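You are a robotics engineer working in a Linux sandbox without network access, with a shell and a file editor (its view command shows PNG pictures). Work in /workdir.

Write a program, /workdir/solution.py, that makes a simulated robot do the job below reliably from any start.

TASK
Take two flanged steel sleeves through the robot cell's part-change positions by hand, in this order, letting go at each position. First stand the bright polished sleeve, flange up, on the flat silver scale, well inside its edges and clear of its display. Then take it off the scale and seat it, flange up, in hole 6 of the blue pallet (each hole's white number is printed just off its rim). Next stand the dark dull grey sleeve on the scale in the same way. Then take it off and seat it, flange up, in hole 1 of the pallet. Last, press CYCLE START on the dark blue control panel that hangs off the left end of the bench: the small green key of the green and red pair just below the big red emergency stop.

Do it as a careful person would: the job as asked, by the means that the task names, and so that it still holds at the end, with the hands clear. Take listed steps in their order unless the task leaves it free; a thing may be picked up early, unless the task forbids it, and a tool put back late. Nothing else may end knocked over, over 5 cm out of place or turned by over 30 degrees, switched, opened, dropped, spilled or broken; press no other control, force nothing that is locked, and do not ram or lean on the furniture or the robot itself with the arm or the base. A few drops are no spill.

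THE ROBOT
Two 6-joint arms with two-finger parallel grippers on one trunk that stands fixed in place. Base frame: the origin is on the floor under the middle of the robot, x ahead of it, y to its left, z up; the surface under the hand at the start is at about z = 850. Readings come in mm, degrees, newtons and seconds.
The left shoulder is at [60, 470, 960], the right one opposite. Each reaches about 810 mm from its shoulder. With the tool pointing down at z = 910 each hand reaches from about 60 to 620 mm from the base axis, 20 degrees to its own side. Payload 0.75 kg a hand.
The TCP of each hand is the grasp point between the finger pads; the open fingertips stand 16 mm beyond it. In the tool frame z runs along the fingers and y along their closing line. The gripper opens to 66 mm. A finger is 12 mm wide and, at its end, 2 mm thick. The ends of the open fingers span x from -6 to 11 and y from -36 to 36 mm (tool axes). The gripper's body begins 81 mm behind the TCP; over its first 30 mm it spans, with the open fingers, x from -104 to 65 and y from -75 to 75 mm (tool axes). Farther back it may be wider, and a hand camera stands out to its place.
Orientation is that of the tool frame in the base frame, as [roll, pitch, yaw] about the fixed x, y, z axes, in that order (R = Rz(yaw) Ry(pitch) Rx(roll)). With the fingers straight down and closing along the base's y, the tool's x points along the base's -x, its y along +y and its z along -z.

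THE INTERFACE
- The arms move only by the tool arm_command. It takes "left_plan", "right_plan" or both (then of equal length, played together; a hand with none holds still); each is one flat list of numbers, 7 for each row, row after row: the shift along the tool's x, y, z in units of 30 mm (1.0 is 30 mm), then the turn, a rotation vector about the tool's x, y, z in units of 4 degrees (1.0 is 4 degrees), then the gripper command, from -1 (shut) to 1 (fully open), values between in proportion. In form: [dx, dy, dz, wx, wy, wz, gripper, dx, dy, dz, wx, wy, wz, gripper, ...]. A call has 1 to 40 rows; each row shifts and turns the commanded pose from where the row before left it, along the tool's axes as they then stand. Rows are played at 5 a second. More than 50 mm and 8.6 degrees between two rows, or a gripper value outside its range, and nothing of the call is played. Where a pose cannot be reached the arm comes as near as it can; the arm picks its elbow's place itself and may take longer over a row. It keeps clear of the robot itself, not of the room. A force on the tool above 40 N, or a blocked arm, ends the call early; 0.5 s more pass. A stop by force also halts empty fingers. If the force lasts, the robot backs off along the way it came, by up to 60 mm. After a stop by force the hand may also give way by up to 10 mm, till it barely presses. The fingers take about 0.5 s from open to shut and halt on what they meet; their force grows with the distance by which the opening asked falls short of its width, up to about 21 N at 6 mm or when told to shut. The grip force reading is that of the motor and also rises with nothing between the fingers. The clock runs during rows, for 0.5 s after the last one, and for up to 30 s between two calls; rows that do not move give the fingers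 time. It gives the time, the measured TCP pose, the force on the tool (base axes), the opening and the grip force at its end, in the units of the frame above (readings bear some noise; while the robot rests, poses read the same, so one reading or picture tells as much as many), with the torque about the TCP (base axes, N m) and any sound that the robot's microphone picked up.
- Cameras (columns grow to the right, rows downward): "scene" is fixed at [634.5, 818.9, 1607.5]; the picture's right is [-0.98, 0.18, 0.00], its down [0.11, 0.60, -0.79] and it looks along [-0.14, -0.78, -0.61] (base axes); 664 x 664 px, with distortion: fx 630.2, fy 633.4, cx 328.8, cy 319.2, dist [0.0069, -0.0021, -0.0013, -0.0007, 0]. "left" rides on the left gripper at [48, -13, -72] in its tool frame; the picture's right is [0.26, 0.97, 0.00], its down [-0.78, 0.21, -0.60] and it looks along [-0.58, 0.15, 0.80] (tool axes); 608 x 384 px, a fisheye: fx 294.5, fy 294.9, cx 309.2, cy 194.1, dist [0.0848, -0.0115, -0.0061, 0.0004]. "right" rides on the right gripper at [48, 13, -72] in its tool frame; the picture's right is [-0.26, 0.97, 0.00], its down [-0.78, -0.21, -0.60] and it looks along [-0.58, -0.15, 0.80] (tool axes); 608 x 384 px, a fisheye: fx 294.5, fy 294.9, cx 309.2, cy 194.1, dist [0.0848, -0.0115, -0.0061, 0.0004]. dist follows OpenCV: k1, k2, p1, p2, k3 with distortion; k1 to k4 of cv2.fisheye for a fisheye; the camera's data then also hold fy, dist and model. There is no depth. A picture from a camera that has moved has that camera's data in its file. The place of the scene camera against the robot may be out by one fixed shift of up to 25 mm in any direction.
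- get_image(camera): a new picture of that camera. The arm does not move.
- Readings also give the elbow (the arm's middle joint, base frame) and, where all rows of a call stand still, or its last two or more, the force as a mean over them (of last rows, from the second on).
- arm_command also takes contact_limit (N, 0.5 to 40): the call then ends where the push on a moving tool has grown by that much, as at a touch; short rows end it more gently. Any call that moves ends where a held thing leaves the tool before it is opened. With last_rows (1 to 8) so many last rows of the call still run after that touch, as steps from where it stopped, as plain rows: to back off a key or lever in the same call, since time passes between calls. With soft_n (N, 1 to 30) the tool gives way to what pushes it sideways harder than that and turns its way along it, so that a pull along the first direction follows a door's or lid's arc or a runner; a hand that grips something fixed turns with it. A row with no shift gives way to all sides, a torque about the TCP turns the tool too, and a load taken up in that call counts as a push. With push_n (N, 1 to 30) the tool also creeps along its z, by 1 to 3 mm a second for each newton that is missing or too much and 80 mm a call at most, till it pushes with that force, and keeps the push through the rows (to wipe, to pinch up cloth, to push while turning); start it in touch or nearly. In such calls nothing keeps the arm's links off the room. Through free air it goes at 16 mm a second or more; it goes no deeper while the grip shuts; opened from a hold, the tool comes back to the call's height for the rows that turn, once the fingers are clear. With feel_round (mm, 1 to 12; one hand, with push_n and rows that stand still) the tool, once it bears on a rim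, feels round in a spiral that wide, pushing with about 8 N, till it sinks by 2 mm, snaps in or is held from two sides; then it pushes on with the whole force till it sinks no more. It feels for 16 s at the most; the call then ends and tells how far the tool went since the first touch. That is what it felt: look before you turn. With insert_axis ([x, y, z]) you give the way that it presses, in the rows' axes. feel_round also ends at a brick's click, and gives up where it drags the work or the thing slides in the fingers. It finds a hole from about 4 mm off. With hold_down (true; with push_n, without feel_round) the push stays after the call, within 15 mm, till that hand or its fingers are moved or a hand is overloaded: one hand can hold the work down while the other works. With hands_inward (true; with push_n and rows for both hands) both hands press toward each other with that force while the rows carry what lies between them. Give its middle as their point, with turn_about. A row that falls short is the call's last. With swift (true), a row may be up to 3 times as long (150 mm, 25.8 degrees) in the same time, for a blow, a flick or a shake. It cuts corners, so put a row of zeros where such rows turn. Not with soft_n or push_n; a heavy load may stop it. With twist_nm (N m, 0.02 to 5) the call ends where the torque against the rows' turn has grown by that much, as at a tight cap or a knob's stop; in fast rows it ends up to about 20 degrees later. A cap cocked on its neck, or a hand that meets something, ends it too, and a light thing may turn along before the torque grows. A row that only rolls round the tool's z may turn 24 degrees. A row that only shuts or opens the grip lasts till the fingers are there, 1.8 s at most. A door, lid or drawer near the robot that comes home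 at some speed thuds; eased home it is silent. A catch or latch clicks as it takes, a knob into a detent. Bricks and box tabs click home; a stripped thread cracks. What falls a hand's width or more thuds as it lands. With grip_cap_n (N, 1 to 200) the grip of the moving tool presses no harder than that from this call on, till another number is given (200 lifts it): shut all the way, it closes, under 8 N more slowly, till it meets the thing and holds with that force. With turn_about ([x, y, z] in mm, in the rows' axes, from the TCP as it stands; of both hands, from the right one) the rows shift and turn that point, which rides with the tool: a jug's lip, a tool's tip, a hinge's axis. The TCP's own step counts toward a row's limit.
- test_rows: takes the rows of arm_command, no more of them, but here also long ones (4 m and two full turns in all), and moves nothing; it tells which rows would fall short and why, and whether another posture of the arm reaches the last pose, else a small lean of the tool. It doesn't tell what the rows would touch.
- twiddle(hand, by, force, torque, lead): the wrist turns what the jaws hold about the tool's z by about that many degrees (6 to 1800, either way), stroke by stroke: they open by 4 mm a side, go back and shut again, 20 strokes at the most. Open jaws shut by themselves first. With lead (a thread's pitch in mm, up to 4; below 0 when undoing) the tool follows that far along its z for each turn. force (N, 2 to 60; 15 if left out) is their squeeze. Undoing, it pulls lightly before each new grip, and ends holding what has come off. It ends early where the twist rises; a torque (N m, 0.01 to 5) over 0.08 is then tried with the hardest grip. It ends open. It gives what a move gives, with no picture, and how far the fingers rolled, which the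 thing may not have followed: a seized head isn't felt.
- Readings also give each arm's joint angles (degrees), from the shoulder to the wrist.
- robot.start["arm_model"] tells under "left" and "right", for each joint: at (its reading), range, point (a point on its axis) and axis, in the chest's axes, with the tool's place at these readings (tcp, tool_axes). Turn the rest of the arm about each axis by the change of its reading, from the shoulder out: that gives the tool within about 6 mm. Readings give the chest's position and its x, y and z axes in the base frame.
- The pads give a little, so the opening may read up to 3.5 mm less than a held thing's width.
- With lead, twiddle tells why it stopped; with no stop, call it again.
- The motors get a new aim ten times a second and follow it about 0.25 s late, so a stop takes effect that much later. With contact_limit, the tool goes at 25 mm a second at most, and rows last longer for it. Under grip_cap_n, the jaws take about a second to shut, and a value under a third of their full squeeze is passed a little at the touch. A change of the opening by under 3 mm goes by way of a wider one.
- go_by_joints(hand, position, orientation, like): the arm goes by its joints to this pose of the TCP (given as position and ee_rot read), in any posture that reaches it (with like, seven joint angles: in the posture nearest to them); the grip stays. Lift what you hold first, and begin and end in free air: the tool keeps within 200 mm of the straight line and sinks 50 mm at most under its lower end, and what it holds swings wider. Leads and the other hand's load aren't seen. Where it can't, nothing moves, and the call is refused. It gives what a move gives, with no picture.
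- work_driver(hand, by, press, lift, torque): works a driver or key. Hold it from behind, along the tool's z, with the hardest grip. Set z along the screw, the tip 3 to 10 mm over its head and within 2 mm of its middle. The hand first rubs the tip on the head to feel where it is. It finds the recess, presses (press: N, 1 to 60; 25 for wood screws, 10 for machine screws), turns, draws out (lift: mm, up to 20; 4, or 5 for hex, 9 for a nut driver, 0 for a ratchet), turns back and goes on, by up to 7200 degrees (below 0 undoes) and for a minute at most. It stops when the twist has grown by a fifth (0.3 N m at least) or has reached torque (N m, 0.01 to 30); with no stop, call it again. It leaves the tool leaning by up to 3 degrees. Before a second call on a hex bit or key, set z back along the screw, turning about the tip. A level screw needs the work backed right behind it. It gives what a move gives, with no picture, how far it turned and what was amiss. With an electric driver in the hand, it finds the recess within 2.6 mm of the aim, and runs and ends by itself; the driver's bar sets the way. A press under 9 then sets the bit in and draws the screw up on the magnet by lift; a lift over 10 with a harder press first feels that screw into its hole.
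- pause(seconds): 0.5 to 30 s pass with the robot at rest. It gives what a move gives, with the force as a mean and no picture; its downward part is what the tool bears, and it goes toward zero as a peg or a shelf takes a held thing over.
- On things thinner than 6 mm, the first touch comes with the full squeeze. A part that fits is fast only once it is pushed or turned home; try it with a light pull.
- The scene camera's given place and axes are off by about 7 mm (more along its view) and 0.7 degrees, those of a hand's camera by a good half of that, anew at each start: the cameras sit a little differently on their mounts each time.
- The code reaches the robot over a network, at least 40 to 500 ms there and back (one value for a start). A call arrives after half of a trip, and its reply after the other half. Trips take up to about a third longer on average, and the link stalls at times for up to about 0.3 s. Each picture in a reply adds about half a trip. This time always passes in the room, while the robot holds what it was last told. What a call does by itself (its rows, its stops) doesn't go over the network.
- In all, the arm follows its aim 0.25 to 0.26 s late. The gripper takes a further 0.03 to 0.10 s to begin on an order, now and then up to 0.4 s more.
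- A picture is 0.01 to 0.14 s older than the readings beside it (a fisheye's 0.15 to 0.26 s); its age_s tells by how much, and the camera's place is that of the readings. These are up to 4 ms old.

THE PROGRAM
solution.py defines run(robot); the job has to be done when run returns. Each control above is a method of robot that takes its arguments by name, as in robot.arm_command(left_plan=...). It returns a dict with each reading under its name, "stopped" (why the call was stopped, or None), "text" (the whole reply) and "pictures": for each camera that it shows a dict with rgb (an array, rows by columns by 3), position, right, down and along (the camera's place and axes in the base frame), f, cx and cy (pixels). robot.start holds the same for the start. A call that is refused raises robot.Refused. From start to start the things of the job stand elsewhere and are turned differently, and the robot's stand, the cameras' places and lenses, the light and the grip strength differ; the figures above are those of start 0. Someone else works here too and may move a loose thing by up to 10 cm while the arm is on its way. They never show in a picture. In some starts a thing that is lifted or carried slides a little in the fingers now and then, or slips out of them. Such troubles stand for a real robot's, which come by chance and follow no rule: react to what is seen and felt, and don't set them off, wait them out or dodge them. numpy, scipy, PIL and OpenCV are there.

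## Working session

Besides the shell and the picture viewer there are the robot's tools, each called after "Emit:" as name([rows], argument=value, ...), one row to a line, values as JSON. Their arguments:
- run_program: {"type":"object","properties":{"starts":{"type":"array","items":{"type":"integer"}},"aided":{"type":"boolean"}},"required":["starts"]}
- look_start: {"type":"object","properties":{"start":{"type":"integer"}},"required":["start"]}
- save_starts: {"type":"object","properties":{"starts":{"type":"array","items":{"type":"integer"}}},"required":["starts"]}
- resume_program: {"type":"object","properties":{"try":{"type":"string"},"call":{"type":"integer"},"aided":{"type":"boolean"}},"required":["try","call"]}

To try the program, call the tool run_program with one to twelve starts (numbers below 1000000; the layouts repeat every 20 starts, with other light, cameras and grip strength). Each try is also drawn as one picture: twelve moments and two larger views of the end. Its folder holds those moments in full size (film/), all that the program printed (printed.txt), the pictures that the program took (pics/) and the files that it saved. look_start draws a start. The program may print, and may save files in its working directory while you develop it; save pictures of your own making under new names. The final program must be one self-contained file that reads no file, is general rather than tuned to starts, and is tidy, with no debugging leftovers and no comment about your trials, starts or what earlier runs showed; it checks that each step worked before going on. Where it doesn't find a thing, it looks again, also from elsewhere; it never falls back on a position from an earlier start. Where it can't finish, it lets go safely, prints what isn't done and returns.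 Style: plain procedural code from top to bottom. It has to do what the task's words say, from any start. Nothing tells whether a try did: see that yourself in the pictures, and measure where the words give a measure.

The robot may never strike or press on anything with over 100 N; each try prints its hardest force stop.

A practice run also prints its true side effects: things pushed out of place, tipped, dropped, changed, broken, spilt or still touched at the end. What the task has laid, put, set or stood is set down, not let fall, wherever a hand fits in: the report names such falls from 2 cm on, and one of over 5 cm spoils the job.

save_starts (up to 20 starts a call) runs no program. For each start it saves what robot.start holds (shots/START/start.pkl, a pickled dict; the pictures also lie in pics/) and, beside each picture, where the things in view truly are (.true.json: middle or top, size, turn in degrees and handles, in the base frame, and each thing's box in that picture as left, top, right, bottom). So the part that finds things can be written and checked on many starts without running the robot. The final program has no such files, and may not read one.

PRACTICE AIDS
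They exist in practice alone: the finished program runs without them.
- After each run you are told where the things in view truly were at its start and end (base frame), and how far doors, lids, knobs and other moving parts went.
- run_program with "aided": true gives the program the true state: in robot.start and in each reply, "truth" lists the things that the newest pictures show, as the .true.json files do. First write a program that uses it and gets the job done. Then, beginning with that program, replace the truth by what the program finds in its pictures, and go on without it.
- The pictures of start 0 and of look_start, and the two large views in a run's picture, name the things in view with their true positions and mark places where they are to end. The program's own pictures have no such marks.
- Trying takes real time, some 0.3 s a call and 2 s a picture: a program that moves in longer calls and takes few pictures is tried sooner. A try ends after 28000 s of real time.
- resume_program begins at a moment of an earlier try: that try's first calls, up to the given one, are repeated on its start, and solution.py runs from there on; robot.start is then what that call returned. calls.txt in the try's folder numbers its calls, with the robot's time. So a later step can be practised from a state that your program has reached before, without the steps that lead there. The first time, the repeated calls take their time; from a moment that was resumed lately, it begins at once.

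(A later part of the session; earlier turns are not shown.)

```bash
cd /workdir && cat dev/vis2.py dev/vis3.py
```

```text
SCALE_HALF = np.array([108.0, 83.2])
SCALE_TOP, SCALE_CORNER = 18.0, 16.0
DISPLAY_CENTRE, DISPLAY_HALF = np.array([-88.0, 0.0, 0.0]), np.array([12.0, 30.0])


def warmth(view):
    rgb = view["rgb"]
    return (rgb[..., 0] - rgb[..., 2]) / (rgb[..., 0] + rgb[..., 2] + 60)


def scale_template(x, y):
    outside = np.hypot(np.maximum(np.abs(x) - SCALE_HALF[0] + 20, 0), np.maximum(np.abs(y) - SCALE_HALF[1] + 20, 0)) - 20
    return np.where(outside < -30, 0.5, np.where(outside < 0, 1.0, np.where(outside < 24, -1.0, 0.0)))


def scale_model():
    corners = np.c_[SCALE_HALF * [[1, -1], [1, 1], [-1, 1], [-1, -1]], np.zeros(4)]
    parts = []
    for a, b in zip(corners, np.roll(corners, -1, 0)):
        along = SCALE_CORNER * unit(b - a)
        parts.append(segment(a + along, b - along, 45, 0, 1))
        points, tangents = ring(SCALE_CORNER, 28)
        keep = (points[:, :2] * a[:2] > 1).all(1)
        parts.append((points[keep] + a - SCALE_CORNER * np.sign(a), tangents[keep]))
    points, tangents = joined(parts)
    return points, tangents, np.zeros(len(points))


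def fit_scale(view, p, R, spread=0.0):
    pixels_per_mm = view["f"] / max(np.linalg.norm(p - view["p"]), 150)
    reaches = [max(2.0, mm * pixels_per_mm) for mm in (7, 5, 3, 2, 1)]
    shifts = np.unique(np.mgrid[-1:2, -1:2, 0:1].reshape(3, -1).T * spread, axis=0)
    fits = [fit_edges(view, view["rgb"], scale_model(), p + shift, R, (15, 15, 3, 1.5, 1.5, 4), reaches, 6) for shift in shifts]
    return max(fits, key=lambda f: f["share"] * f["seen"])


def display_greenness(view, p, R):
    patch = np.mgrid[-9:10:2, -26:27:2, 0:1].reshape(3, -1).T + DISPLAY_CENTRE
    greenness = []
    for points in (patch, patch + [30, 0, 0]):
        pixels = project(view, points @ R.T + p)
        if sample(view["free"], pixels).mean() < 0.7:
            return 0.0
        r, g, b = sample(view["rgb"], pixels).T
        greenness.append(np.median((2 * g - r - b) / (2 * g + r + b + 40)))
    return greenness[0] - greenness[1]


def find_scale(view, centre, half):
    """Pose of the middle of the scale's top, with x pointing away from its display."""
    image, free, grid = top_view(view, warmth(view), centre, half + 135, 3.0)
    wood = np.percentile(image[free > 0.5], 85) if free.any() else 0.0
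    grey = np.clip(np.minimum(wood - 0.09 - image, image + 0.17) * 25, -1, 1).astype(np.float32)
    match, row, column, angle = best_placing(grey * free, scale_template, 171, 3.0, range(-90, 90, 4))
    fit = fit_scale(view, grid[row, column], turn(angle * UP))
    fit["match"] = match
    fit["display"] = display_greenness(view, fit["p"], fit["R"]) - display_greenness(view, fit["p"], fit["R"] @ turn(180 * UP))
    if fit["display"] < 0:
        fit["display"], fit["R"] = -fit["display"], fit["R"] @ turn(180 * UP)
    return fit


# The panel's frame lies on the face of the start key: x into the panel, y to the left, z up.
KEY_RADIUS, STOP_KEY = 9.0, np.array([0.0, -28.0, 0.0])
COLLAR_RADIUS, COLLAR = 31.5, np.array([2.0, -19.0, 74.0])


def upright_ring(centre, radius, count):
    points, tangents = ring(radius, count)
    return points[:, [2, 0, 1]] + centre, tangents[:, [2, 0, 1]], np.zeros(count)


def fit_key(view, p, R, close=False):
    parts = [upright_ring(np.zeros(3), KEY_RADIUS, 40), upright_ring(STOP_KEY, KEY_RADIUS, 40)]
    if not close:
        parts.append(upright_ring(COLLAR, COLLAR_RADIUS, 60))
    slack = (10, 8, 8, 4, 3, 2) if close else (15, 10, 10, 4, 4, 15)
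    return fit_edges(view, view["rgb"], joined(parts), p, R, slack, (5, 4, 3, 2, 2), 12)


def colour_spots(mask):
    count, _, stats, centres = cv2.connectedComponentsWithStats(mask.astype(np.uint8))
    return [(centres[i], np.sqrt(stats[i, 4] / np.pi)) for i in range(1, count) if stats[i, 4] > 25]


def sight_line(view, pixel):
    """Direction in which a hand camera sees a pixel."""
    offset = (pixel - [view["cx"], view["cy"]]) / [view["f"], view["fy"]]
    angle = radius = np.linalg.norm(offset) + 1e-9
    for _ in range(8):
        angle = radius / np.polyval([*view["dist"][::-1], 1], angle * angle)
    return view["R"] @ np.append(np.sin(angle) * offset / radius, np.cos(angle))


def key_pairs(view):
    """Poses of all green keys that have a red key of the same size close to their right."""
    r, g, b = np.moveaxis(view["rgb"], -1, 0)
    pairs = []
    for green, green_size in colour_spots((g > 1.25 * r + 6) & (g > 1.1 * b + 6)):
        for red, red_size in colour_spots((r > 1.4 * g + 8) & (r > 1.4 * b + 8)):
            if 0.6 < green_size / red_size < 1.5 and 2.0 < np.linalg.norm(green - red) / red_size < 4.2:
                a, c = sight_line(view, green), sight_line(view, red)
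                right = unit(np.cross(a, UP))
                if unit(c - a) @ right > 0.85:
                    distance = np.linalg.norm(STOP_KEY) / np.linalg.norm(c - a)
                    pairs.append((view["p"] + distance * a, turn(np.degrees(np.arctan2(a[1], a[0])) * UP)))
    return pairs


def find_key(view):
    """Pose of the green key of the pair that lies below the emergency stop's yellow collar, or None."""
    r, g, b = np.moveaxis(view["rgb"], -1, 0)
    yellow = (np.minimum(r, g) > 1.35 * b + 12) & (r < 1.4 * g) & (g < 1.3 * r)
    fits = []
    for p, R in key_pairs(view):
        for nearer, heading in ((1.0, 0), (0.97, 15), (0.97, -15), (0.87, 30), (0.87, -30)):
            fit = fit_key(view, view["p"] + nearer * (p - view["p"]), turn(heading * UP) @ R)
            pixels = project(view, upright_ring(COLLAR, COLLAR_RADIUS - 4, 60)[0] @ fit["R"].T + fit["p"])
            if sample(yellow.astype(np.float32), pixels).mean() > 0.3:
                fits.append(fit)
    return max(fits, key=lambda f: f["share"], default=None)


# A whole sleeve as its radius at depths below the flange's top, and its circular edges as radius and depth.
PROFILE = ((0.0, 12.0, 12.1, 17.0, 22.0, SLEEVE_HEIGHT), (FLANGE_RADIUS, FLANGE_RADIUS, 20.0, 20.0, BODY_RADIUS, BODY_RADIUS))
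SLEEVE_EDGES = ((28.8, 0.3), (28.8, 11.8), (20.0, 12.1), (17.3, 61.7), (19.9, 0.0), (10.9, 0.0), (10.9, 62.0))


def sleeve_model(view, p, R, spacing=2.0):
    """The edges and the outline of a sleeve in any pose that show from this view."""
    toward = (view["p"] - p) @ R
    parts = [ring(radius, int(6.3 * radius / spacing), -depth) for radius, depth in SLEEVE_EDGES]
    for radius, first, last in ((FLANGE_RADIUS, 1.0, 11.0), (BODY_RADIUS, 23.0, 60.0)):
        for side in (1, -1):
            angle = np.arctan2(toward[1], toward[0]) + side * np.arccos(min(radius / np.hypot(*toward[:2]), 1.0))
            rim = radius * np.array([np.cos(angle), np.sin(angle), 0])
            parts.append(segment(rim - first * UP, rim - last * UP, int(1.5 * (last - first) / spacing)))
    points, tangents = joined(parts)
    rays = points[:, None] + unit(toward - points)[:, None] * np.geomspace(2, 70, 14)[:, None]
    hidden = (np.hypot(rays[..., 0], rays[..., 1]) < np.interp(-rays[..., 2], *PROFILE, left=0, right=0) - 0.3).any(1)
    return points[~hidden], tangents[~hidden], np.zeros((~hidden).sum())


def fit_sleeve(view, p, R, slack=(6, 6, 4, 5, 5, 8)):
    """Pose of the top face of a sleeve that may lean or lie, starting from one that is a little off."""
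    pixels_per_mm = view["f"] / np.linalg.norm(p - view["p"])
    for reaches in ((4, 3, 2), (1.5, 1, 1)):
        fit = fit_edges(view, view["rgb"], sleeve_model(view, p, R), p, R, slack, [max(2, mm * pixels_per_mm) for mm in reaches], 5)
        p, R = fit["p"], fit["R"]
    return fit


def grain_maps(view, blur):
    """Which way the picture's edges run, as cosine and sine of the doubled angle, and where the view is free."""
    image = np.log(view["rgb"] + 20)
    gx, gy = (cv2.Sobel(image, cv2.CV_32F, *order, scale=0.125) for order in ((1, 0), (0, 1)))
    weight = view["free"] / ((gx * gx + gy * gy).mean(2) + 0.015 ** 2)
    maps = np.stack([(gx * gx - gy * gy).mean(2) * weight, (2 * gx * gy).mean(2) * weight, view["free"]], -1)
    return np.pad(cv2.GaussianBlur(maps, (0, 0), blur), ((1, 1), (1, 1), (0, 0)))


def likeness(view, maps, tops, R, spacing):
    """For a sleeve at each of the tops, how well the picture follows its sides, its rims and the streaks of light on its body."""
    p = tops.mean(0)
    points, tangents, _ = sleeve_model(view, p, R, spacing)
    sides = np.abs(tangents[:, 2]) > 0.5
    rims = [turn((heading_of((view["p"] - p) @ R) + angle) * UP) @ [BODY_RADIUS, 0, 0] for angle in (-45, -15, 15, 45)]
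    streaks = joined([segment(rim - 28 * UP, rim - 58 * UP, 5) for rim in rims])
    scores = []
    for model in ((points[sides], tangents[sides]), (points[~sides], tangents[~sides]), streaks):
        x, y = outline(view, model, p, R)[1].T
        column, row = np.moveaxis(project(view, model[0] @ R.T + tops[:, None]).round().astype(int) + 1, -1, 0)
        even, odd, free = np.moveaxis(maps[row.clip(0, len(maps) - 1), column.clip(0, maps.shape[1] - 1)], -1, 0)
        scores.append((even * (x * x - y * y) + odd * 2 * x * y).sum(1) / np.maximum(free.sum(1), 0.7 * len(x) + 1))
    return np.array(scores)


def find_sleeve(view, guesses):
    """The sleeve, in any pose, that is near one of the guesses (places close together, and axes for them), or None."""
    guesses = [(tops, R) for tops, R in guesses if sample(view["free"], project(view, tops)).mean() > 0.3]
    if not guesses:
        return None
    distance = np.median([np.linalg.norm(tops[0] - view["p"]) for tops, _ in guesses])
    coarse, fine = grain_maps(view, 1.2 * view["f"] / distance), grain_maps(view, 0.5)
    candidates = []
    for tops, R in guesses:
        parts = likeness(view, coarse, tops, R, 5.0)
        score = parts.min(0) + parts[1] + 0.3 * parts[0]
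        candidates.append((score.max(), tops[score.argmax()], R))
    fits = [fit_sleeve(view, p, R) for _, p, R in sorted(candidates, key=lambda candidate: -candidate[0])[:25]]
    for fit in fits:
        fit["match"] = fit["share"] + likeness(view, fine, fit["p"][None], fit["R"], 2.0).min()
    best = max(fits, key=lambda fit: fit["match"] * min(fit["seen"], 150))
    dbg("   sleeve", fs(best))  # DBG
    return best if best["match"] > 0.92 else None
```

```bash
cd /workdir && cat dev/dbg.py dev/mot.py
```

```text
np.set_printoptions(suppress=True, precision=1, linewidth=200)  # DBG
LOG = []  # DBG
def dbg(*a):  # DBG
    LOG.append(" ".join("%.2f" % x if isinstance(x, (float, np.floating)) else str(x) for x in a))  # DBG
    open("log.txt", "w").write("\n".join(LOG) + "\n")  # DBG
LOOKS = []  # DBG
def dbg_look(arm):  # DBG
    import pickle  # DBG
    LOOKS.append({k: arm[k] for k in ("hand", "mount", "opening", "twist", "shift", "held")})  # DBG
    pickle.dump(LOOKS, open("looks.pkl", "wb"))  # DBG
    dbg("  [look %d %s]" % (len(LOOKS) - 1, arm["hand"]))  # DBG
def fs(f):  # DBG
    return "None" if f is None else "%s %s sh %.2f n %d" % (f["p"], turn_of(f["R"]), f["share"], f["seen"]) + "".join(" %s %.3f" % (k, f[k]) for k in ("rings", "match", "display", "shine") if k in f)  # DBG
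CALLS = []  # DBG
def dbg_call(arm, reply, p, R):  # DBG
    import pickle  # DBG
    arm["text"] = reply["text"]  # DBG
    h = arm["hand"]  # DBG
    CALLS.append(dict(hand=h, q=reply[h + "_joint angles"], F=arm["force"], held=arm["held"] is not None, p=arm["p"] - arm["shift"], aim=p - arm["shift"], aim_R=R, t=reply["time"], stopped=reply["stopped"], line=len(LOG)))  # DBG
    pickle.dump(CALLS, open("calls.pkl", "wb"))  # DBG
    for l in reply["text"].splitlines():  # DBG
        if any(w in l.lower() for w in ("sound", "heard", "click", "thud")): dbg("SOUND", l[:200])  # DBG


WRIST_TO_TCP = 200.0
# Distances from shoulder to wrist. On an arm that is nearly straight, the joints' friction reads as a
# large force on the tool, and the more so under load.
ARM_LIMIT, EASY_REACH, LOADED_LIMIT, LOADED_REACH = 590.0, 575.0, 552.0, 522.0
GRASP_POINT = np.array([3.0, 0.0, 2.0])
LEVEL = np.array([1.0, 1.0, 0.0])


class Unfinished(Exception):
    pass


def tool_axes(heading, tilt):
    """The fingers lean from straight down by tilt toward heading, and close on a level line."""
    return turn([0, 0, heading]) @ turn([0, -tilt, 0]) @ np.diag([-1.0, 1.0, -1.0])


def righting(axis):
    """The smallest turn that makes axis point up."""
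    normal = np.cross(axis, UP)
    return turn(np.degrees(np.arctan2(np.linalg.norm(normal), axis[2])) * unit(normal + 1e-12))


def take_readings(arm, reply):
    hand = arm["hand"]
    arm["p"] = np.array(reply[hand + "_position"], float) + arm["shift"]
    arm["R"] = arm["twist"] @ Rotation.from_euler("xyz", reply[hand + "_ee_rot"], degrees=True).as_matrix()
    arm["opening"], arm["joints"] = reply[hand + "_grip_width"], reply[hand + "_joint angles"]
    arm["force"] = np.array(reply[hand + "_wrist_force"], float)
    arm["clicked"] = any(line.startswith("heard") and "click" in line for line in reply["text"].splitlines())


def make_arm(robot, hand):
    """twist and shift turn the motors' readings into the pose that the camera shows; aim is the commanded pose."""
    start = robot.start
    arm = dict(robot=robot, hand=hand, twist=np.eye(3), shift=np.zeros(3), grip=1.0, held=None, parked=True,
               shoulder=np.add(start["arm_model"][hand]["point"][1], start["chest position"]))
    take_readings(arm, start)
    arm["aim_p"], arm["aim_R"] = arm["p"], arm["R"]
    arm["mount"] = calibrate_camera(hand, start["pictures"][hand])
    return arm


def wrist_of(arm, p, motor_R):
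    return p - WRIST_TO_TCP * motor_R[:, 2] - arm["shoulder"]


def within_reach(arm, p, motor_R):
    """The nearest place to p, at its height, that leaves the elbow a little bent."""
    wrist = wrist_of(arm, p, motor_R)
    excess = np.hypot(*wrist[:2]) - np.sqrt(max(ARM_LIMIT ** 2 - wrist[2] ** 2, 1.0))
    return p - max(excess, 0.0) * unit(wrist * LEVEL)


def facing(arm, p, R):
    """R turned about the vertical so that the wrist need not bend sideways to hold it at p."""
    outward = unit((p - arm["shoulder"]) * LEVEL)
    sideways = arm["twist"] @ np.cross(UP, outward)
    R = turn((heading_of(sideways) - heading_of(R[:, 1])) * UP) @ R
    lean, off = R[:, 2] @ outward, R[:, 2] @ sideways
    return turn(-np.degrees(off * lean / (lean ** 2 + 0.03)) * UP) @ R


def leaning(arm, p, tilt):
    return facing(arm, p, tool_axes(0, tilt))


def tilt_to_reach(arm, p, reach=EASY_REACH):
    """How far the fingers have to lean outward for the tool to get to p."""
    tilts = np.arange(0.0, 76.0)
    wrist = wrist_of(arm, p, np.zeros((3, 3)))
    outward = unit(wrist * LEVEL)
    fingers = np.outer(np.sin(np.radians(tilts)), outward) - np.outer(np.cos(np.radians(tilts)), UP)
    reached = np.linalg.norm(wrist - WRIST_TO_TCP * fingers @ arm["twist"], axis=1) < reach
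    return tilts[reached.argmax()] if reached.any() else np.inf


def go_by_joints(arm, p, motor_R):
    """Commands a pose by way of the joints, which also passes where the wrist is straight."""
    like = [*arm["joints"][:4], 0.0, arm["joints"][5], 0.0]
    angles = Rotation.from_matrix(motor_R).as_euler("xyz", degrees=True)
    return arm["robot"].go_by_joints(hand=arm["hand"], position=(p - arm["shift"]).tolist(), orientation=angles.tolist(), like=like)


def rows_to(arm, goal_p, goal_R, speed):
    """Rows that ease the commanded pose to a goal, at most speed mm a row, and the place where they end."""
    rows, p, R = [], arm["aim_p"], arm["aim_R"]
    way, swing = goal_p - p, turn_of(R.T @ goal_R)
    count = int(np.ceil(1.3 * max(np.linalg.norm(way) / speed, np.linalg.norm(swing) / min(5, speed / 3), 0.1)))
    for t in np.linspace(0, 1, count + 1)[1:]:
        t -= 0.6 * np.sin(2 * np.pi * t) / (2 * np.pi)
        next_R = arm["aim_R"] @ turn(t * swing)
        next_p = within_reach(arm, arm["aim_p"] + t * way, next_R)
        rows.append([*(R.T @ (next_p - p) / 30), *(turn_of(R.T @ next_R) / 4), arm["grip"]])
        p, R = next_p, next_R
    return rows, p


def steer(arm, poses, speed, still=1, **options):
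    """Leads the commanded pose through the poses. Tells what stopped it, if anything."""
    for goal_p, goal_R in poses:
        rows, end = rows_to(arm, goal_p, goal_R, speed)
        rows += [[0, 0, 0, 0, 0, 0, arm["grip"]]] * still
        for first in range(0, len(rows), 40):
            plan = [float(value) for row in rows[first:first + 40] for value in row]
            reply = arm["robot"].arm_command(**{arm["hand"] + "_plan": plan}, **options)
            fell_short = "out of reach" in reply["text"]
            if fell_short:
                dbg("SHORT", reply["stopped"], [l for l in reply["text"].splitlines() if "out of reach" in l], arm["joints"])  # DBG
                reply = go_by_joints(arm, end, goal_R)
            take_readings(arm, reply)
            dbg_call(arm, reply, end, goal_R)  # DBG
            if reply["stopped"]:
                dbg("STOPPED", reply["stopped"][:90], arm["p"], arm["force"])  # DBG
                arm["aim_p"], arm["aim_R"] = arm["p"], arm["twist"].T @ arm["R"]
                return reply["stopped"]
            if fell_short:
                break
        arm["aim_p"], arm["aim_R"] = end, goal_R
    return None


def travel(arm, poses, speed=25.0):
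    """A move through free air; the aim lies above the poses by as much as the arm sags."""
    arm["parked"] = False
    return steer(arm, [(p + 9 * UP, arm["twist"].T @ R) for p, R in poses], speed)


def turned_aim(arm, swing):
    return arm["twist"].T @ turn(swing) @ arm["twist"] @ arm["aim_R"]


def nudge(arm, shift, swing=(0, 0, 0), speed=6.0):
    return steer(arm, [(arm["aim_p"] + shift, turned_aim(arm, swing))], speed)


def turn_to(arm, R):
    return turn_of(R @ arm["R"].T)


def wrist_now(arm):
    return wrist_of(arm, arm["p"], arm["twist"].T @ arm["R"])


def settle(arm, p, R, level=0.8, height=1.5, angle=0.8, tries=8):
    """Corrects the aim till the readings are at the pose, coming from above, since a shoulder that has to rise again
    sticks. Tells whether they got there."""
    for attempt in range(tries + 1):
        shift, swing = p - arm["p"], turn_to(arm, R)
        if np.hypot(*shift[:2]) < level and abs(shift[2]) < height and np.linalg.norm(swing) < angle:
            dbg("   settled", attempt, shift, "lag", arm["p"] - arm["aim_p"])  # DBG
            return True
        if attempt == tries or nudge(arm, shift + min(8.0, 0.2 * np.linalg.norm(shift)) * UP, swing):
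            dbg("   NOT settled", shift, swing, "lag", arm["p"] - arm["aim_p"])  # DBG
            return False


def go_over(arm, p, R):
    """Takes the empty hand to a pose, crossing the bench high enough to pass over what stands on it."""
    height = max(p[2], BENCH_Z + 150)
    rise = [(arm["p"] * LEVEL + height * UP, arm["R"])] if arm["p"][2] < height - 20 else []
    if np.linalg.norm((p - arm["p"]) * LEVEL) < 60:
        return travel(arm, [(p, R)])
    return travel(arm, rise + [(p * LEVEL + height * UP, R), (p, R)])


def swing_to(arm, p, R):
    """Takes the empty hand through free air to a pose for which the wrist has to bend the other way."""
    arm["parked"] = False
    arm["aim_p"], arm["aim_R"] = p + 9 * UP, arm["twist"].T @ R
    reply = go_by_joints(arm, arm["aim_p"], arm["aim_R"])
    take_readings(arm, reply)
    dbg_call(arm, reply, arm["aim_p"], arm["aim_R"])  # DBG
    if reply["stopped"]:
        arm["aim_p"], arm["aim_R"] = arm["p"], arm["twist"].T @ arm["R"]


def park(arm):
    if not arm["parked"]:
        move = go_over if arm["R"][2, 2] < -0.3 else swing_to
        move(arm, arm["shoulder"] + [240, 0, 190], tool_axes(0, 0))
        arm["parked"] = True


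def set_grip(arm, value):
    arm["grip"] = value
    return steer(arm, [(arm["aim_p"], arm["aim_R"])], 6.0, still=2)


def cap_grip(arm, newtons):
    return steer(arm, [(arm["aim_p"], arm["aim_R"])], 6.0, still=6, grip_cap_n=newtons)


def look(arm):
    hand = arm["hand"]
    picture = arm["robot"].get_image(camera=hand)["pictures"][hand]
    dbg_look(arm)  # DBG
    return hand_view(hand, picture, arm["mount"], arm["opening"], arm["twist"], arm["shift"])


def hover(arm, p, distance, tilt=10.0):
    """Takes the hand to where its camera sees p between the fingers, about distance mm beyond them."""
    for tilt in np.arange(tilt, 60, 5):
        R = leaning(arm, p, tilt)
        place = p - R @ [-0.15 * distance, 0, distance]
        if tilt_to_reach(arm, place) <= tilt:
            break
    go_over(arm, place, R)


def look_at(arm, p, distance, tilt=10.0):
    hover(arm, p, distance, tilt)
    return look(arm)


def correct_twist(arm, view, correction, fits):
    """Turns the arm's idea of its tool, and with it the view and what was found in it."""
    arm["twist"], arm["R"] = correction @ arm["twist"], correction @ arm["R"]
    view["tool_R"] = correction @ view["tool_R"]
    for pose in [view] + fits:
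        pose["p"], pose["R"] = view["tool_p"] + correction @ (pose["p"] - view["tool_p"]), correction @ pose["R"]


def correct_shift(arm, view, shift):
    for pose, keys in ((arm, ("shift", "p", "aim_p", "shoulder")), (view, ("p", "tool_p"))):
        for key in keys:
            pose[key] = pose[key] + shift
```

```bash
cd /workdir && sed -n 1,400p dev/job.py
```

```text
SEATS = {"polished": 6, "dull": 1}
WORK_CENTRE = np.array([420.0, 0.0, BENCH_Z])
SEARCH_SPOTS = ((130, 120), (130, -30), (-40, 120), (-40, -60), (-40, -230))
PAN_CENTRE, PAN_ROOM, PAN_LIMIT = np.array([18.0, 0.0, 0.0]), np.array([24.0, 27.0]), np.array([39.0, 42.0])
# Flat spots between the pallet's holes, where a sleeve can rest while it changes hands.
RESTS = [np.array([x, y, 0.0]) for x in (-40, 0, 40) for y in (-39, 0, 39) if x == 0 or y != 0]
HOLE_DEPTH, CLEARANCE = 22.0, 18.0
# How far the fingers lean at least, and at most when seating, when standing on the scale and when reaching out.
LEAST_TILT, SEATING_TILT, STANDING_TILT, MOST_TILT = 15.0, 32.0, 40.0, 60.0
# Farther out than this the shoulder hardly raises a sleeve, so it is first slid nearer.
LIFTING_RANGE = 620.0


def scene_view(cell):
    view = make_view(cell["robot"].get_image(camera="scene")["pictures"]["scene"])
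    view["p"] = view["p"] + cell["scene_shift"]
    return view


def levelled(fit):
    return dict(p=fit["p"], R=righting(fit["R"][:, 2]) @ fit["R"])


def well_seen(fit, share, count):
    return fit is not None and fit["share"] > share and fit["share"] * fit["seen"] > count


def bench_height(cell):
    return cell["pallet"]["p"][2] - PALLET_TOP


def use(cell, hand):
    """The arm that is to work next; the other one gets out of its way."""
    for arm in cell["arms"].values():
        if arm["hand"] != hand:
            park(arm)
    return cell["arms"][hand]


def look_for_pallet(arm, guess):
    for offset in ((0, 0, 0), (0, 90, 0), (0, -90, 0), (100, 0, 0), (-80, 0, 0)):
        view = look_at(arm, guess + offset, 190)
        fit = find_pallet(view, guess + offset, 120)
        dbg("pallet", arm["hand"], fs(fit))  # DBG
        if well_seen(fit, 0.7, 110) and fit["R"][2, 2] > 0.98:
            return view, fit
    raise Unfinished("the pallet was not found")


def survey_pallet(cell, overview):
    """Finds the pallet and brings the scene camera and both hands into one frame by it."""
    from_scene = find_pallet(overview, WORK_CENTRE + PALLET_TOP * UP, 250)
    dbg("pallet scene", fs(from_scene))  # DBG
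    pallet = levelled(from_scene) if well_seen(from_scene, 0.55, 120) else None
    for hand in ("right", "left"):
        arm = use(cell, hand)
        view, fit = look_for_pallet(arm, WORK_CENTRE + PALLET_TOP * UP if pallet is None else pallet["p"])
        if pallet is None or np.linalg.norm(turn_of(pallet["R"] @ fit["R"].T)) > 10:
            pallet = levelled(fit)
        correct_twist(arm, view, pallet["R"] @ fit["R"].T, [fit])
        if hand == "right":
            pallet["p"] = fit["p"]
            cell["pallet"] = pallet
            if well_seen(from_scene, 0.55, 120):
                cell["scene_shift"] = cell["scene_shift"] + fit["p"] - from_scene["p"]
            survey_scale(cell, overview)
        else:
            correct_shift(arm, view, pallet["p"] - fit["p"])
        dbg("twist", hand, turn_of(arm["twist"]), "shift", arm["shift"])  # DBG


def survey_scale(cell, overview):
    arm = use(cell, "right")
    level = WORK_CENTRE * LEVEL + [-50, -150, bench_height(cell) + SCALE_TOP]
    places = [cell["scale"]["p"] if "scale" in cell else find_scale(overview, level, 130)["p"]]
    for place in places + [level + [x, y, 0] for x, y in ((0, 0), (0, -150), (0, 150), (80, -50))]:
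        for _ in range(2):
            nearer = place + 55 * unit((arm["shoulder"] - place) * LEVEL)
            fit = find_scale(look_at(arm, nearer, 250, 0.0), place, 130)
            dbg("scale", fs(fit))  # DBG
            if not (well_seen(fit, 0.7, 55) and fit["match"] > 0.45):
                break
            if fit["display"] > 0.012:
                cell["scale"] = levelled(fit)
                return
            place = fit["p"]
    raise Unfinished("the scale was not found")


def sleeves_in(cell, view, centre, half, count):
    """The upright sleeves that a view shows, each with its brightness against that of the bench."""
    centre = centre * LEVEL + (bench_height(cell) + SLEEVE_HEIGHT) * UP
    image, free, _ = top_view(view, view["rgb"], centre - SLEEVE_HEIGHT * UP, 250, 5.0)
    wood = image[(free > 0.5) & (image[..., 0] > 1.25 * image[..., 2])]
    found = find_flanges(view, centre, half, (2, 15, 28), count)
    for fit in found:
        fit["shine"] = np.log(flange_brightness(view, fit) / (np.median(wood.mean(1)) if len(wood) else 128.0))
        dbg("   flange", fs(fit))  # DBG
    return found


def arm_for(cell, place):
    return use(cell, "left" if place[1] > -130 else "right")


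def standing_sleeves(cell, overview):
    """Up to two sleeves that stand flange up, the brighter one first."""
    from_scene = sleeves_in(cell, overview, WORK_CENTRE, 330, 4)
    places = [fit["p"] for fit in from_scene] + list(cell["sleeves"].values())
    places += [WORK_CENTRE + [x, y, SLEEVE_HEIGHT] for x, y in SEARCH_SPOTS]
    found = []
    for place in places:
        if len(found) < 2 and all(np.linalg.norm(place - fit["p"]) > 45 for fit in found):
            for fit in sleeves_in(cell, look_at(arm_for(cell, place), place, 160), place, 130, 3):
                if all(np.linalg.norm(fit["p"] - other["p"]) > 45 for other in found):
                    found.append(fit)
    found = sorted(found, key=lambda fit: -fit["rings"])[:2]
    twins = [[other for other in from_scene if np.linalg.norm(other["p"] - fit["p"]) < 45] for fit in found]
    shines = [fit["shine"] + (twin[0]["shine"] if all(twins) else 0.0) for fit, twin in zip(found, twins)]
    dbg("shines", *shines)  # DBG
    return [found[i]["p"] for i in np.argsort(shines)[::-1]]


def name_sleeves(cell, tops):
    """The brighter sleeve is the polished one, unless a sleeve is still where it was last known to be."""
    def stayed(names):
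        return sum(np.linalg.norm(top - cell["sleeves"][name]) < 25 for name, top in zip(names, tops) if name in cell["sleeves"])

    return dict(zip(max(("polished", "dull"), ("dull", "polished"), key=stayed), tops))


def seat_of(cell, hole):
    """Where the top of a sleeve is when it sits in this hole."""
    return cell["pallet"]["p"] + cell["pallet"]["R"] @ HOLES[hole] + (SLEEVE_HEIGHT - HOLE_DEPTH) * UP


def place_of(cell, top):
    """Where a sleeve with this top stands: a hole's number, "scale", "pallet" or "bench"."""
    for hole in HOLES:
        off = top - seat_of(cell, hole)
        if np.hypot(*off[:2]) < 10 and abs(off[2]) < 7:
            return hole
    for place, centre, half in (("scale", PAN_CENTRE, PAN_LIMIT), ("pallet", 0.0, PALLET_HALF)):
        off = (top - cell[place]["p"]) @ cell[place]["R"] - centre
        if (np.abs(off[:2]) < half).all() and abs(off[2] - SLEEVE_HEIGHT) < 9:
            return place
    return "bench"


def others(cell, name):
    return [top for key, top in cell["sleeves"].items() if key != name]


def grasp_pose(top, R, axis=UP):
    return top - FLANGE_THICKNESS / 2 * axis - R @ GRASP_POINT


def spots_at(cell, name, place):
    """Where the top of a sleeve may come to be at a place, each with the cost of choosing it."""
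    if place in HOLES:
        return [(seat_of(cell, place), 0.0)]
    if place == "scale":
        offsets = np.mgrid[-1:2, -1:2, 0:1].reshape(3, -1).T * [*PAN_ROOM, 0]
        spots = [(PAN_CENTRE + offset, 0.15 * np.linalg.norm(offset)) for offset in offsets]
    else:
        spots = [(rest, 0.5 * (56 - min(np.linalg.norm(rest - hole) for hole in HOLES.values()))) for rest in RESTS]
    spots = [(cell[place]["p"] + cell[place]["R"] @ spot + SLEEVE_HEIGHT * UP, cost) for spot, cost in spots]
    return [spot for spot in spots if all(np.linalg.norm(spot[0] - other) > 85 for other in others(cell, name))]


def strain(cell, arm, start, end, place):
    """How awkward it is for an arm to take a sleeve from start to end, and the tilt of its fingers for that."""
    height = cell["pallet"]["p"][2] + CLEARANCE + SLEEVE_HEIGHT - FLANGE_THICKNESS / 2
    least, easy = (max(tilt_to_reach(arm, top * LEVEL + height * UP, reach) for top in (start, end))
                   for reach in (LOADED_LIMIT, LOADED_REACH))
    if place == "pallet" and tilt_to_reach(arm, start, ARM_LIMIT - 2) <= MOST_TILT:
        least = min(least, MOST_TILT)
    limit = SEATING_TILT if place in HOLES else STANDING_TILT
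    tilt = max(LEAST_TILT, least, min(easy, limit))
    if tilt > (MOST_TILT if place == "pallet" else limit):
        return np.inf, tilt
    over_fixture = arm["hand"] == "right" and tilt > 30 and place_of(cell, start) == "bench"
    cost = 15 + max(tilt, 30) + 8 * np.clip(easy - tilt, 0, 12) + 250 * over_fixture
    return cost + 40 * cell["mishaps"].count((arm["hand"], place)), tilt


def easiest_way(cell, name, start, goals, may_rest, known):
    """Cost and first move (hand, tilt, spot, place) of the easiest way to take a sleeve from start through the goals."""
    key = (*start, len(goals), may_rest)
    if goals and key not in known:
        plans = [(np.inf, None)]
        for place, onward in ((goals[0], goals[1:]), ("pallet", goals))[:1 + may_rest]:
            for spot, cost in spots_at(cell, name, place):
                cost += easiest_way(cell, name, spot, onward, place != "pallet", known)[0]
                for hand, arm in cell["arms"].items():
                    awkward, tilt = strain(cell, arm, start, spot, place)
                    plans.append((cost + awkward, (hand, tilt, spot, place)))
        known[key] = min(plans, key=lambda plan: plan[0])
    return known.get(key, (0.0, None))


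def plan_move(cell, name, goals):
    """Hand, tilt, spot and place of the next move of a sleeve."""
    move = easiest_way(cell, name, cell["sleeves"][name], goals, True, {})[1]
    if move is None:
        raise Unfinished(f"the {name} sleeve is out of reach")
    dbg("PLAN", name, cell["sleeves"][name], place_of(cell, cell["sleeves"][name]), "->", *move, None)  # DBG
    return move


def hide_sleeve(view, p, R):
    for radius, depths in ((FLANGE_RADIUS, (0, FLANGE_THICKNESS)), (BODY_RADIUS, (0, SLEEVE_HEIGHT))):
        hide(view, np.vstack([ring(radius + 0.5, 24, -depth)[0] for depth in depths]) @ R.T + p, 5)


def align(cell, arm, view, place, fits=(), spread=8):
    """Corrects the arm's idea of its pose, and the fits with it, by the scale or pallet. Tells whether that was seen."""
    if place == "scale":
        thing = cell["scale"]
        fit = fit_scale(view, thing["p"], thing["R"], spread)
    else:
        thing = cell["pallet"]
        shifts = np.mgrid[-spread:spread + 1:8, -spread:spread + 1:8, 0:1].reshape(3, -1).T
        fit = max((fit_pallet(view, thing["p"] + shift, thing["R"], (8, 8, 5, 2, 2, 2), (14, 10, 7, 4, 3, 2, 2))
                   for shift in shifts if np.linalg.norm(shift) <= spread), key=lambda f: f["share"] * f["seen"])
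    dbg("   align", place, fs(fit), "off", fit["p"] - thing["p"])  # DBG
    if not well_seen(fit, 0.6, 17):
        return False
    if place != "scale":
        correct_twist(arm, view, righting(fit["R"][:, 2]), [fit, *fits])
        correct_twist(arm, view, thing["R"] @ fit["R"].T, [fit, *fits])
    correct_shift(arm, view, thing["p"] - fit["p"])
    for other in fits:
        other["p"] = other["p"] + thing["p"] - fit["p"]
    return True


def sight_sleeve(cell, arm, name, spread):
    """Looks at a standing sleeve, which also shows the arm where up is. Tells whether it is about where it was."""
    view = look(arm)
    top = cell["sleeves"][name]
    fit = fit_flange(view, top, np.eye(3), spread)
    dbg("   sight", fs(fit), "off", fit["p"] - top)  # DBG
    if not well_seen(fit, 0.48, 60) or fit["R"][2, 2] < np.cos(np.radians(7)):
        return False
    correct_twist(arm, view, righting(fit["R"][:, 2]), [fit])
    place = place_of(cell, top)
    if place != "bench" and spread > 6:
        for other in others(cell, name) + [fit["p"]]:
            hide_sleeve(view, other, np.eye(3))
        align(cell, arm, view, place, [fit])
    cell["sleeves"][name] = fit["p"]
    return True


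def holding(arm):
    return abs(arm["opening"] - 2 * FLANGE_RADIUS + 1.5) < 3.5


def held_pose(arm, view):
    return view["tool_p"] + view["tool_R"] @ arm["held"][0], view["tool_R"] @ arm["held"][1]


def sight_held(arm, view):
    """Updates the pose of the held sleeve in the tool's frame. Tells whether it was seen."""
    p, R = held_pose(arm, view)
    for spread, lean in ((4, 3), (12, 8)):
        fit = fit_flange(view, p, R, spread, lean)
        dbg("   held", fs(fit), "tool", view["tool_R"].T @ (fit["p"] - view["tool_p"]))  # DBG
        if well_seen(fit, 0.65, 80):
            arm["held"] = view["tool_R"].T @ (fit["p"] - view["tool_p"]), view["tool_R"].T @ fit["R"]
            return True
    return False


def let_go(arm):
    arm["held"] = None
    set_grip(arm, 1.0)
    nudge(arm, 22 * UP - 12 * arm["R"][:, 2])
    nudge(arm, 30 * UP - 50 * arm["R"][:, 2], speed=15.0)


def close_on(arm, top, axes, R):
    """Shuts the fingers on the sleeve with this pose, if the tool has got to it. Tells whether it is held."""
    off = (grasp_pose(top, R, axes[:, 2]) - arm["p"]) @ R
    dbg("grasp off", off, "reach", np.linalg.norm(wrist_now(arm)))  # DBG
    if (np.abs(off) < [4.5, 3, 6]).all():
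        arm["held"] = (top - arm["p"]) @ arm["R"], arm["R"].T @ axes
        set_grip(arm, -1.0)
        dbg("opening", arm["opening"])  # DBG
        if holding(arm):
            return True
    let_go(arm)
    return False


def grasp(cell, arm, name, tilt):
    """Takes hold of a standing sleeve by its flange. Tells whether it is held."""
    R = leaning(arm, cell["sleeves"][name], tilt)
    go_over(arm, grasp_pose(cell["sleeves"][name], R) - 70 * R[:, 2] + 35 * UP, R)
    for spread, back, rise in ((22, 38, 0.9 * max(tilt - 25, 0)), (6, 0, 0)):
        if not sight_sleeve(cell, arm, name, spread):
            return False
        top = cell["sleeves"][name]
        R = leaning(arm, top, tilt)
        settle(arm, grasp_pose(top, R) - back * R[:, 2] + rise * UP, R, 1.0 + back / 40, 1.5 + back / 12)
    return close_on(arm, top, np.eye(3), R)


def room_on_bench(view, foot, half, step):
    """How far each point of a grid round foot lies from the bench's edges and from the things on it."""
    image, free, grid = top_view(view, warmth(view), foot, half, step)
    wood = (free > 0.5) & (image > 0.55 * np.percentile(image[free > 0.5], 80))
    wood = cv2.medianBlur(wood.astype(np.uint8), 5)
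    bench = np.zeros_like(wood)
    if wood.any():
        cv2.fillConvexPoly(bench, cv2.convexHull(cv2.findNonZero(wood)), 1)
    bare = cv2.medianBlur(bench & (wood | (free < 0.5)), 5)
    return step * cv2.distanceTransform(bare, cv2.DIST_L2, 5), grid


def slid_nearer(cell, arm, name):
    """Where a sleeve that is too far out for lifting can be slid to over bare bench, or None."""
    top, half, step = cell["sleeves"][name], 210.0, 3.0
    inward = (arm["shoulder"] - top) * LEVEL
    if place_of(cell, top) != "bench" or np.linalg.norm(inward) < LIFTING_RANGE:
        return None
    view = look_at(arm, top + 70 * unit(inward), 170)
    hide_sleeve(view, top, np.eye(3))
    room, grid = room_on_bench(view, top - SLEEVE_HEIGHT * UP, half, step)
    shifts = (grid[::2, ::2].reshape(-1, 3) - top) * LEVEL
    shifts = shifts[np.linalg.norm(shifts, axis=1) < 130]
    ways = shifts[:, None] * np.linspace(0, 1, 25)[:, None]
    gaps = [sample(room, (ways[..., 1::-1] + half) / step) - BODY_RADIUS]
    gaps += [np.linalg.norm((top + ways - other) * LEVEL, axis=2) - 2 * FLANGE_RADIUS - 15 for other in others(cell, name)]
    for thing, size in ((cell["pallet"], PALLET_HALF), (cell["scale"], SCALE_HALF)):
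        outside = np.maximum(np.abs((top + ways - thing["p"]) @ thing["R"])[..., :2] - size, 0)
        gaps.append(np.linalg.norm(outside, axis=2) - BODY_RADIUS)
    gaps = np.min(gaps, 0)
    clear = (gaps[:, -1] > 18) & (gaps.min(1) > np.minimum(gaps[:, 0] - 3, 18))
    gain = np.linalg.norm(inward) - np.maximum(np.linalg.norm(inward - shifts, axis=1), LIFTING_RANGE - 30)
    best = np.where(clear, gain - 0.25 * np.linalg.norm(shifts, axis=1), -np.inf).argmax()
    dbg("EVENT slide", shifts[best], gain[best], clear[best], gaps[best, 0])  # DBG
    return top + shifts[best] if clear[best] and gain[best] > 15 else None


def slide(cell, arm, name, spot):
    """Slides the gripped sleeve along the bench, which bears its weight. Tells whether it is still in the fingers."""
    top, R = cell["sleeves"][name], arm["R"]
    goal = arm["p"] + spot - top
    for _ in range(14):
        shift = (goal - arm["p"]) * LEVEL
        dbg("    slide", shift, "lag", arm["p"] - arm["aim_p"], arm["force"], arm["opening"], turn_to(arm, R))  # DBG
        if np.linalg.norm(shift) < 6 or not holding(arm):
            break
        easing = (arm["p"][2] + 12 - arm["aim_p"][2]) * UP
        nudge(arm, shift * min(1.0, 22 / np.linalg.norm(shift)) + easing, turn_to(arm, R), 4.0)
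    cell["sleeves"][name] = spot + (arm["p"] - goal) * LEVEL
    return holding(arm)


def lift(arm, height):
    """Raises the held sleeve straight up by height, in steps that keep it over its spot. Tells whether it got there."""
    goal, R = arm["p"] + height * UP, arm["R"]
    for _ in range(24):
        shift = goal - arm["p"]
        dbg("    lift", shift, "lag", arm["p"] - arm["aim_p"], arm["force"], arm["opening"], turn_to(arm, R))  # DBG
        if shift[2] < 3 or not holding(arm) or nudge(arm, 0.8 * shift * LEVEL + 8 * UP, turn_to(arm, R)):
            break
    return holding(arm) and arm["p"][2] > goal[2] - 3


def lower(arm, goal, R, beyond=12.0):
    """Lowers the held sleeve straight down till it bears on something. Tells how far above goal the tool is then."""
    sinking, stalls = False, 0
    for _ in range(70):
        shift, height = goal - arm["p"], arm["p"][2]
        dbg("    lower", shift, "lag", arm["p"] - arm["aim_p"], arm["force"], arm["opening"])  # DBG
        if stalls >= (1 if arm["force"][2] > 8.5 else 3) or shift[2] > beyond or not holding(arm):
            break
        steering = 0.0 if stalls else 0.6
        if nudge(arm, steering * shift * LEVEL - 4 * UP, steering * turn_to(arm, R)):
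            break
        sunk = height - arm["p"][2]
        sinking = sinking or sunk > 2.5 or arm["force"][2] > 8.5
        stalls = stalls + 1 if sinking and sunk < 1.3 else 0
    return arm["p"][2] - goal[2]


def carrying_pose(arm, top):
    """The pose of the tool that holds the sleeve upright with its top at top."""
    R = facing(arm, top, righting(arm["R"] @ arm["held"][1][:, 2]) @ arm["R"])
    return top - R @ arm["held"][0], R


def carry_to(arm, poses, speed):
    """Takes the loaded hand through the poses, aiming above them by as much as the arm sags now."""
    sag, droop = (arm["aim_p"][2] - arm["p"][2]) * UP, arm["R"].T @ arm["twist"] @ arm["aim_R"]
```

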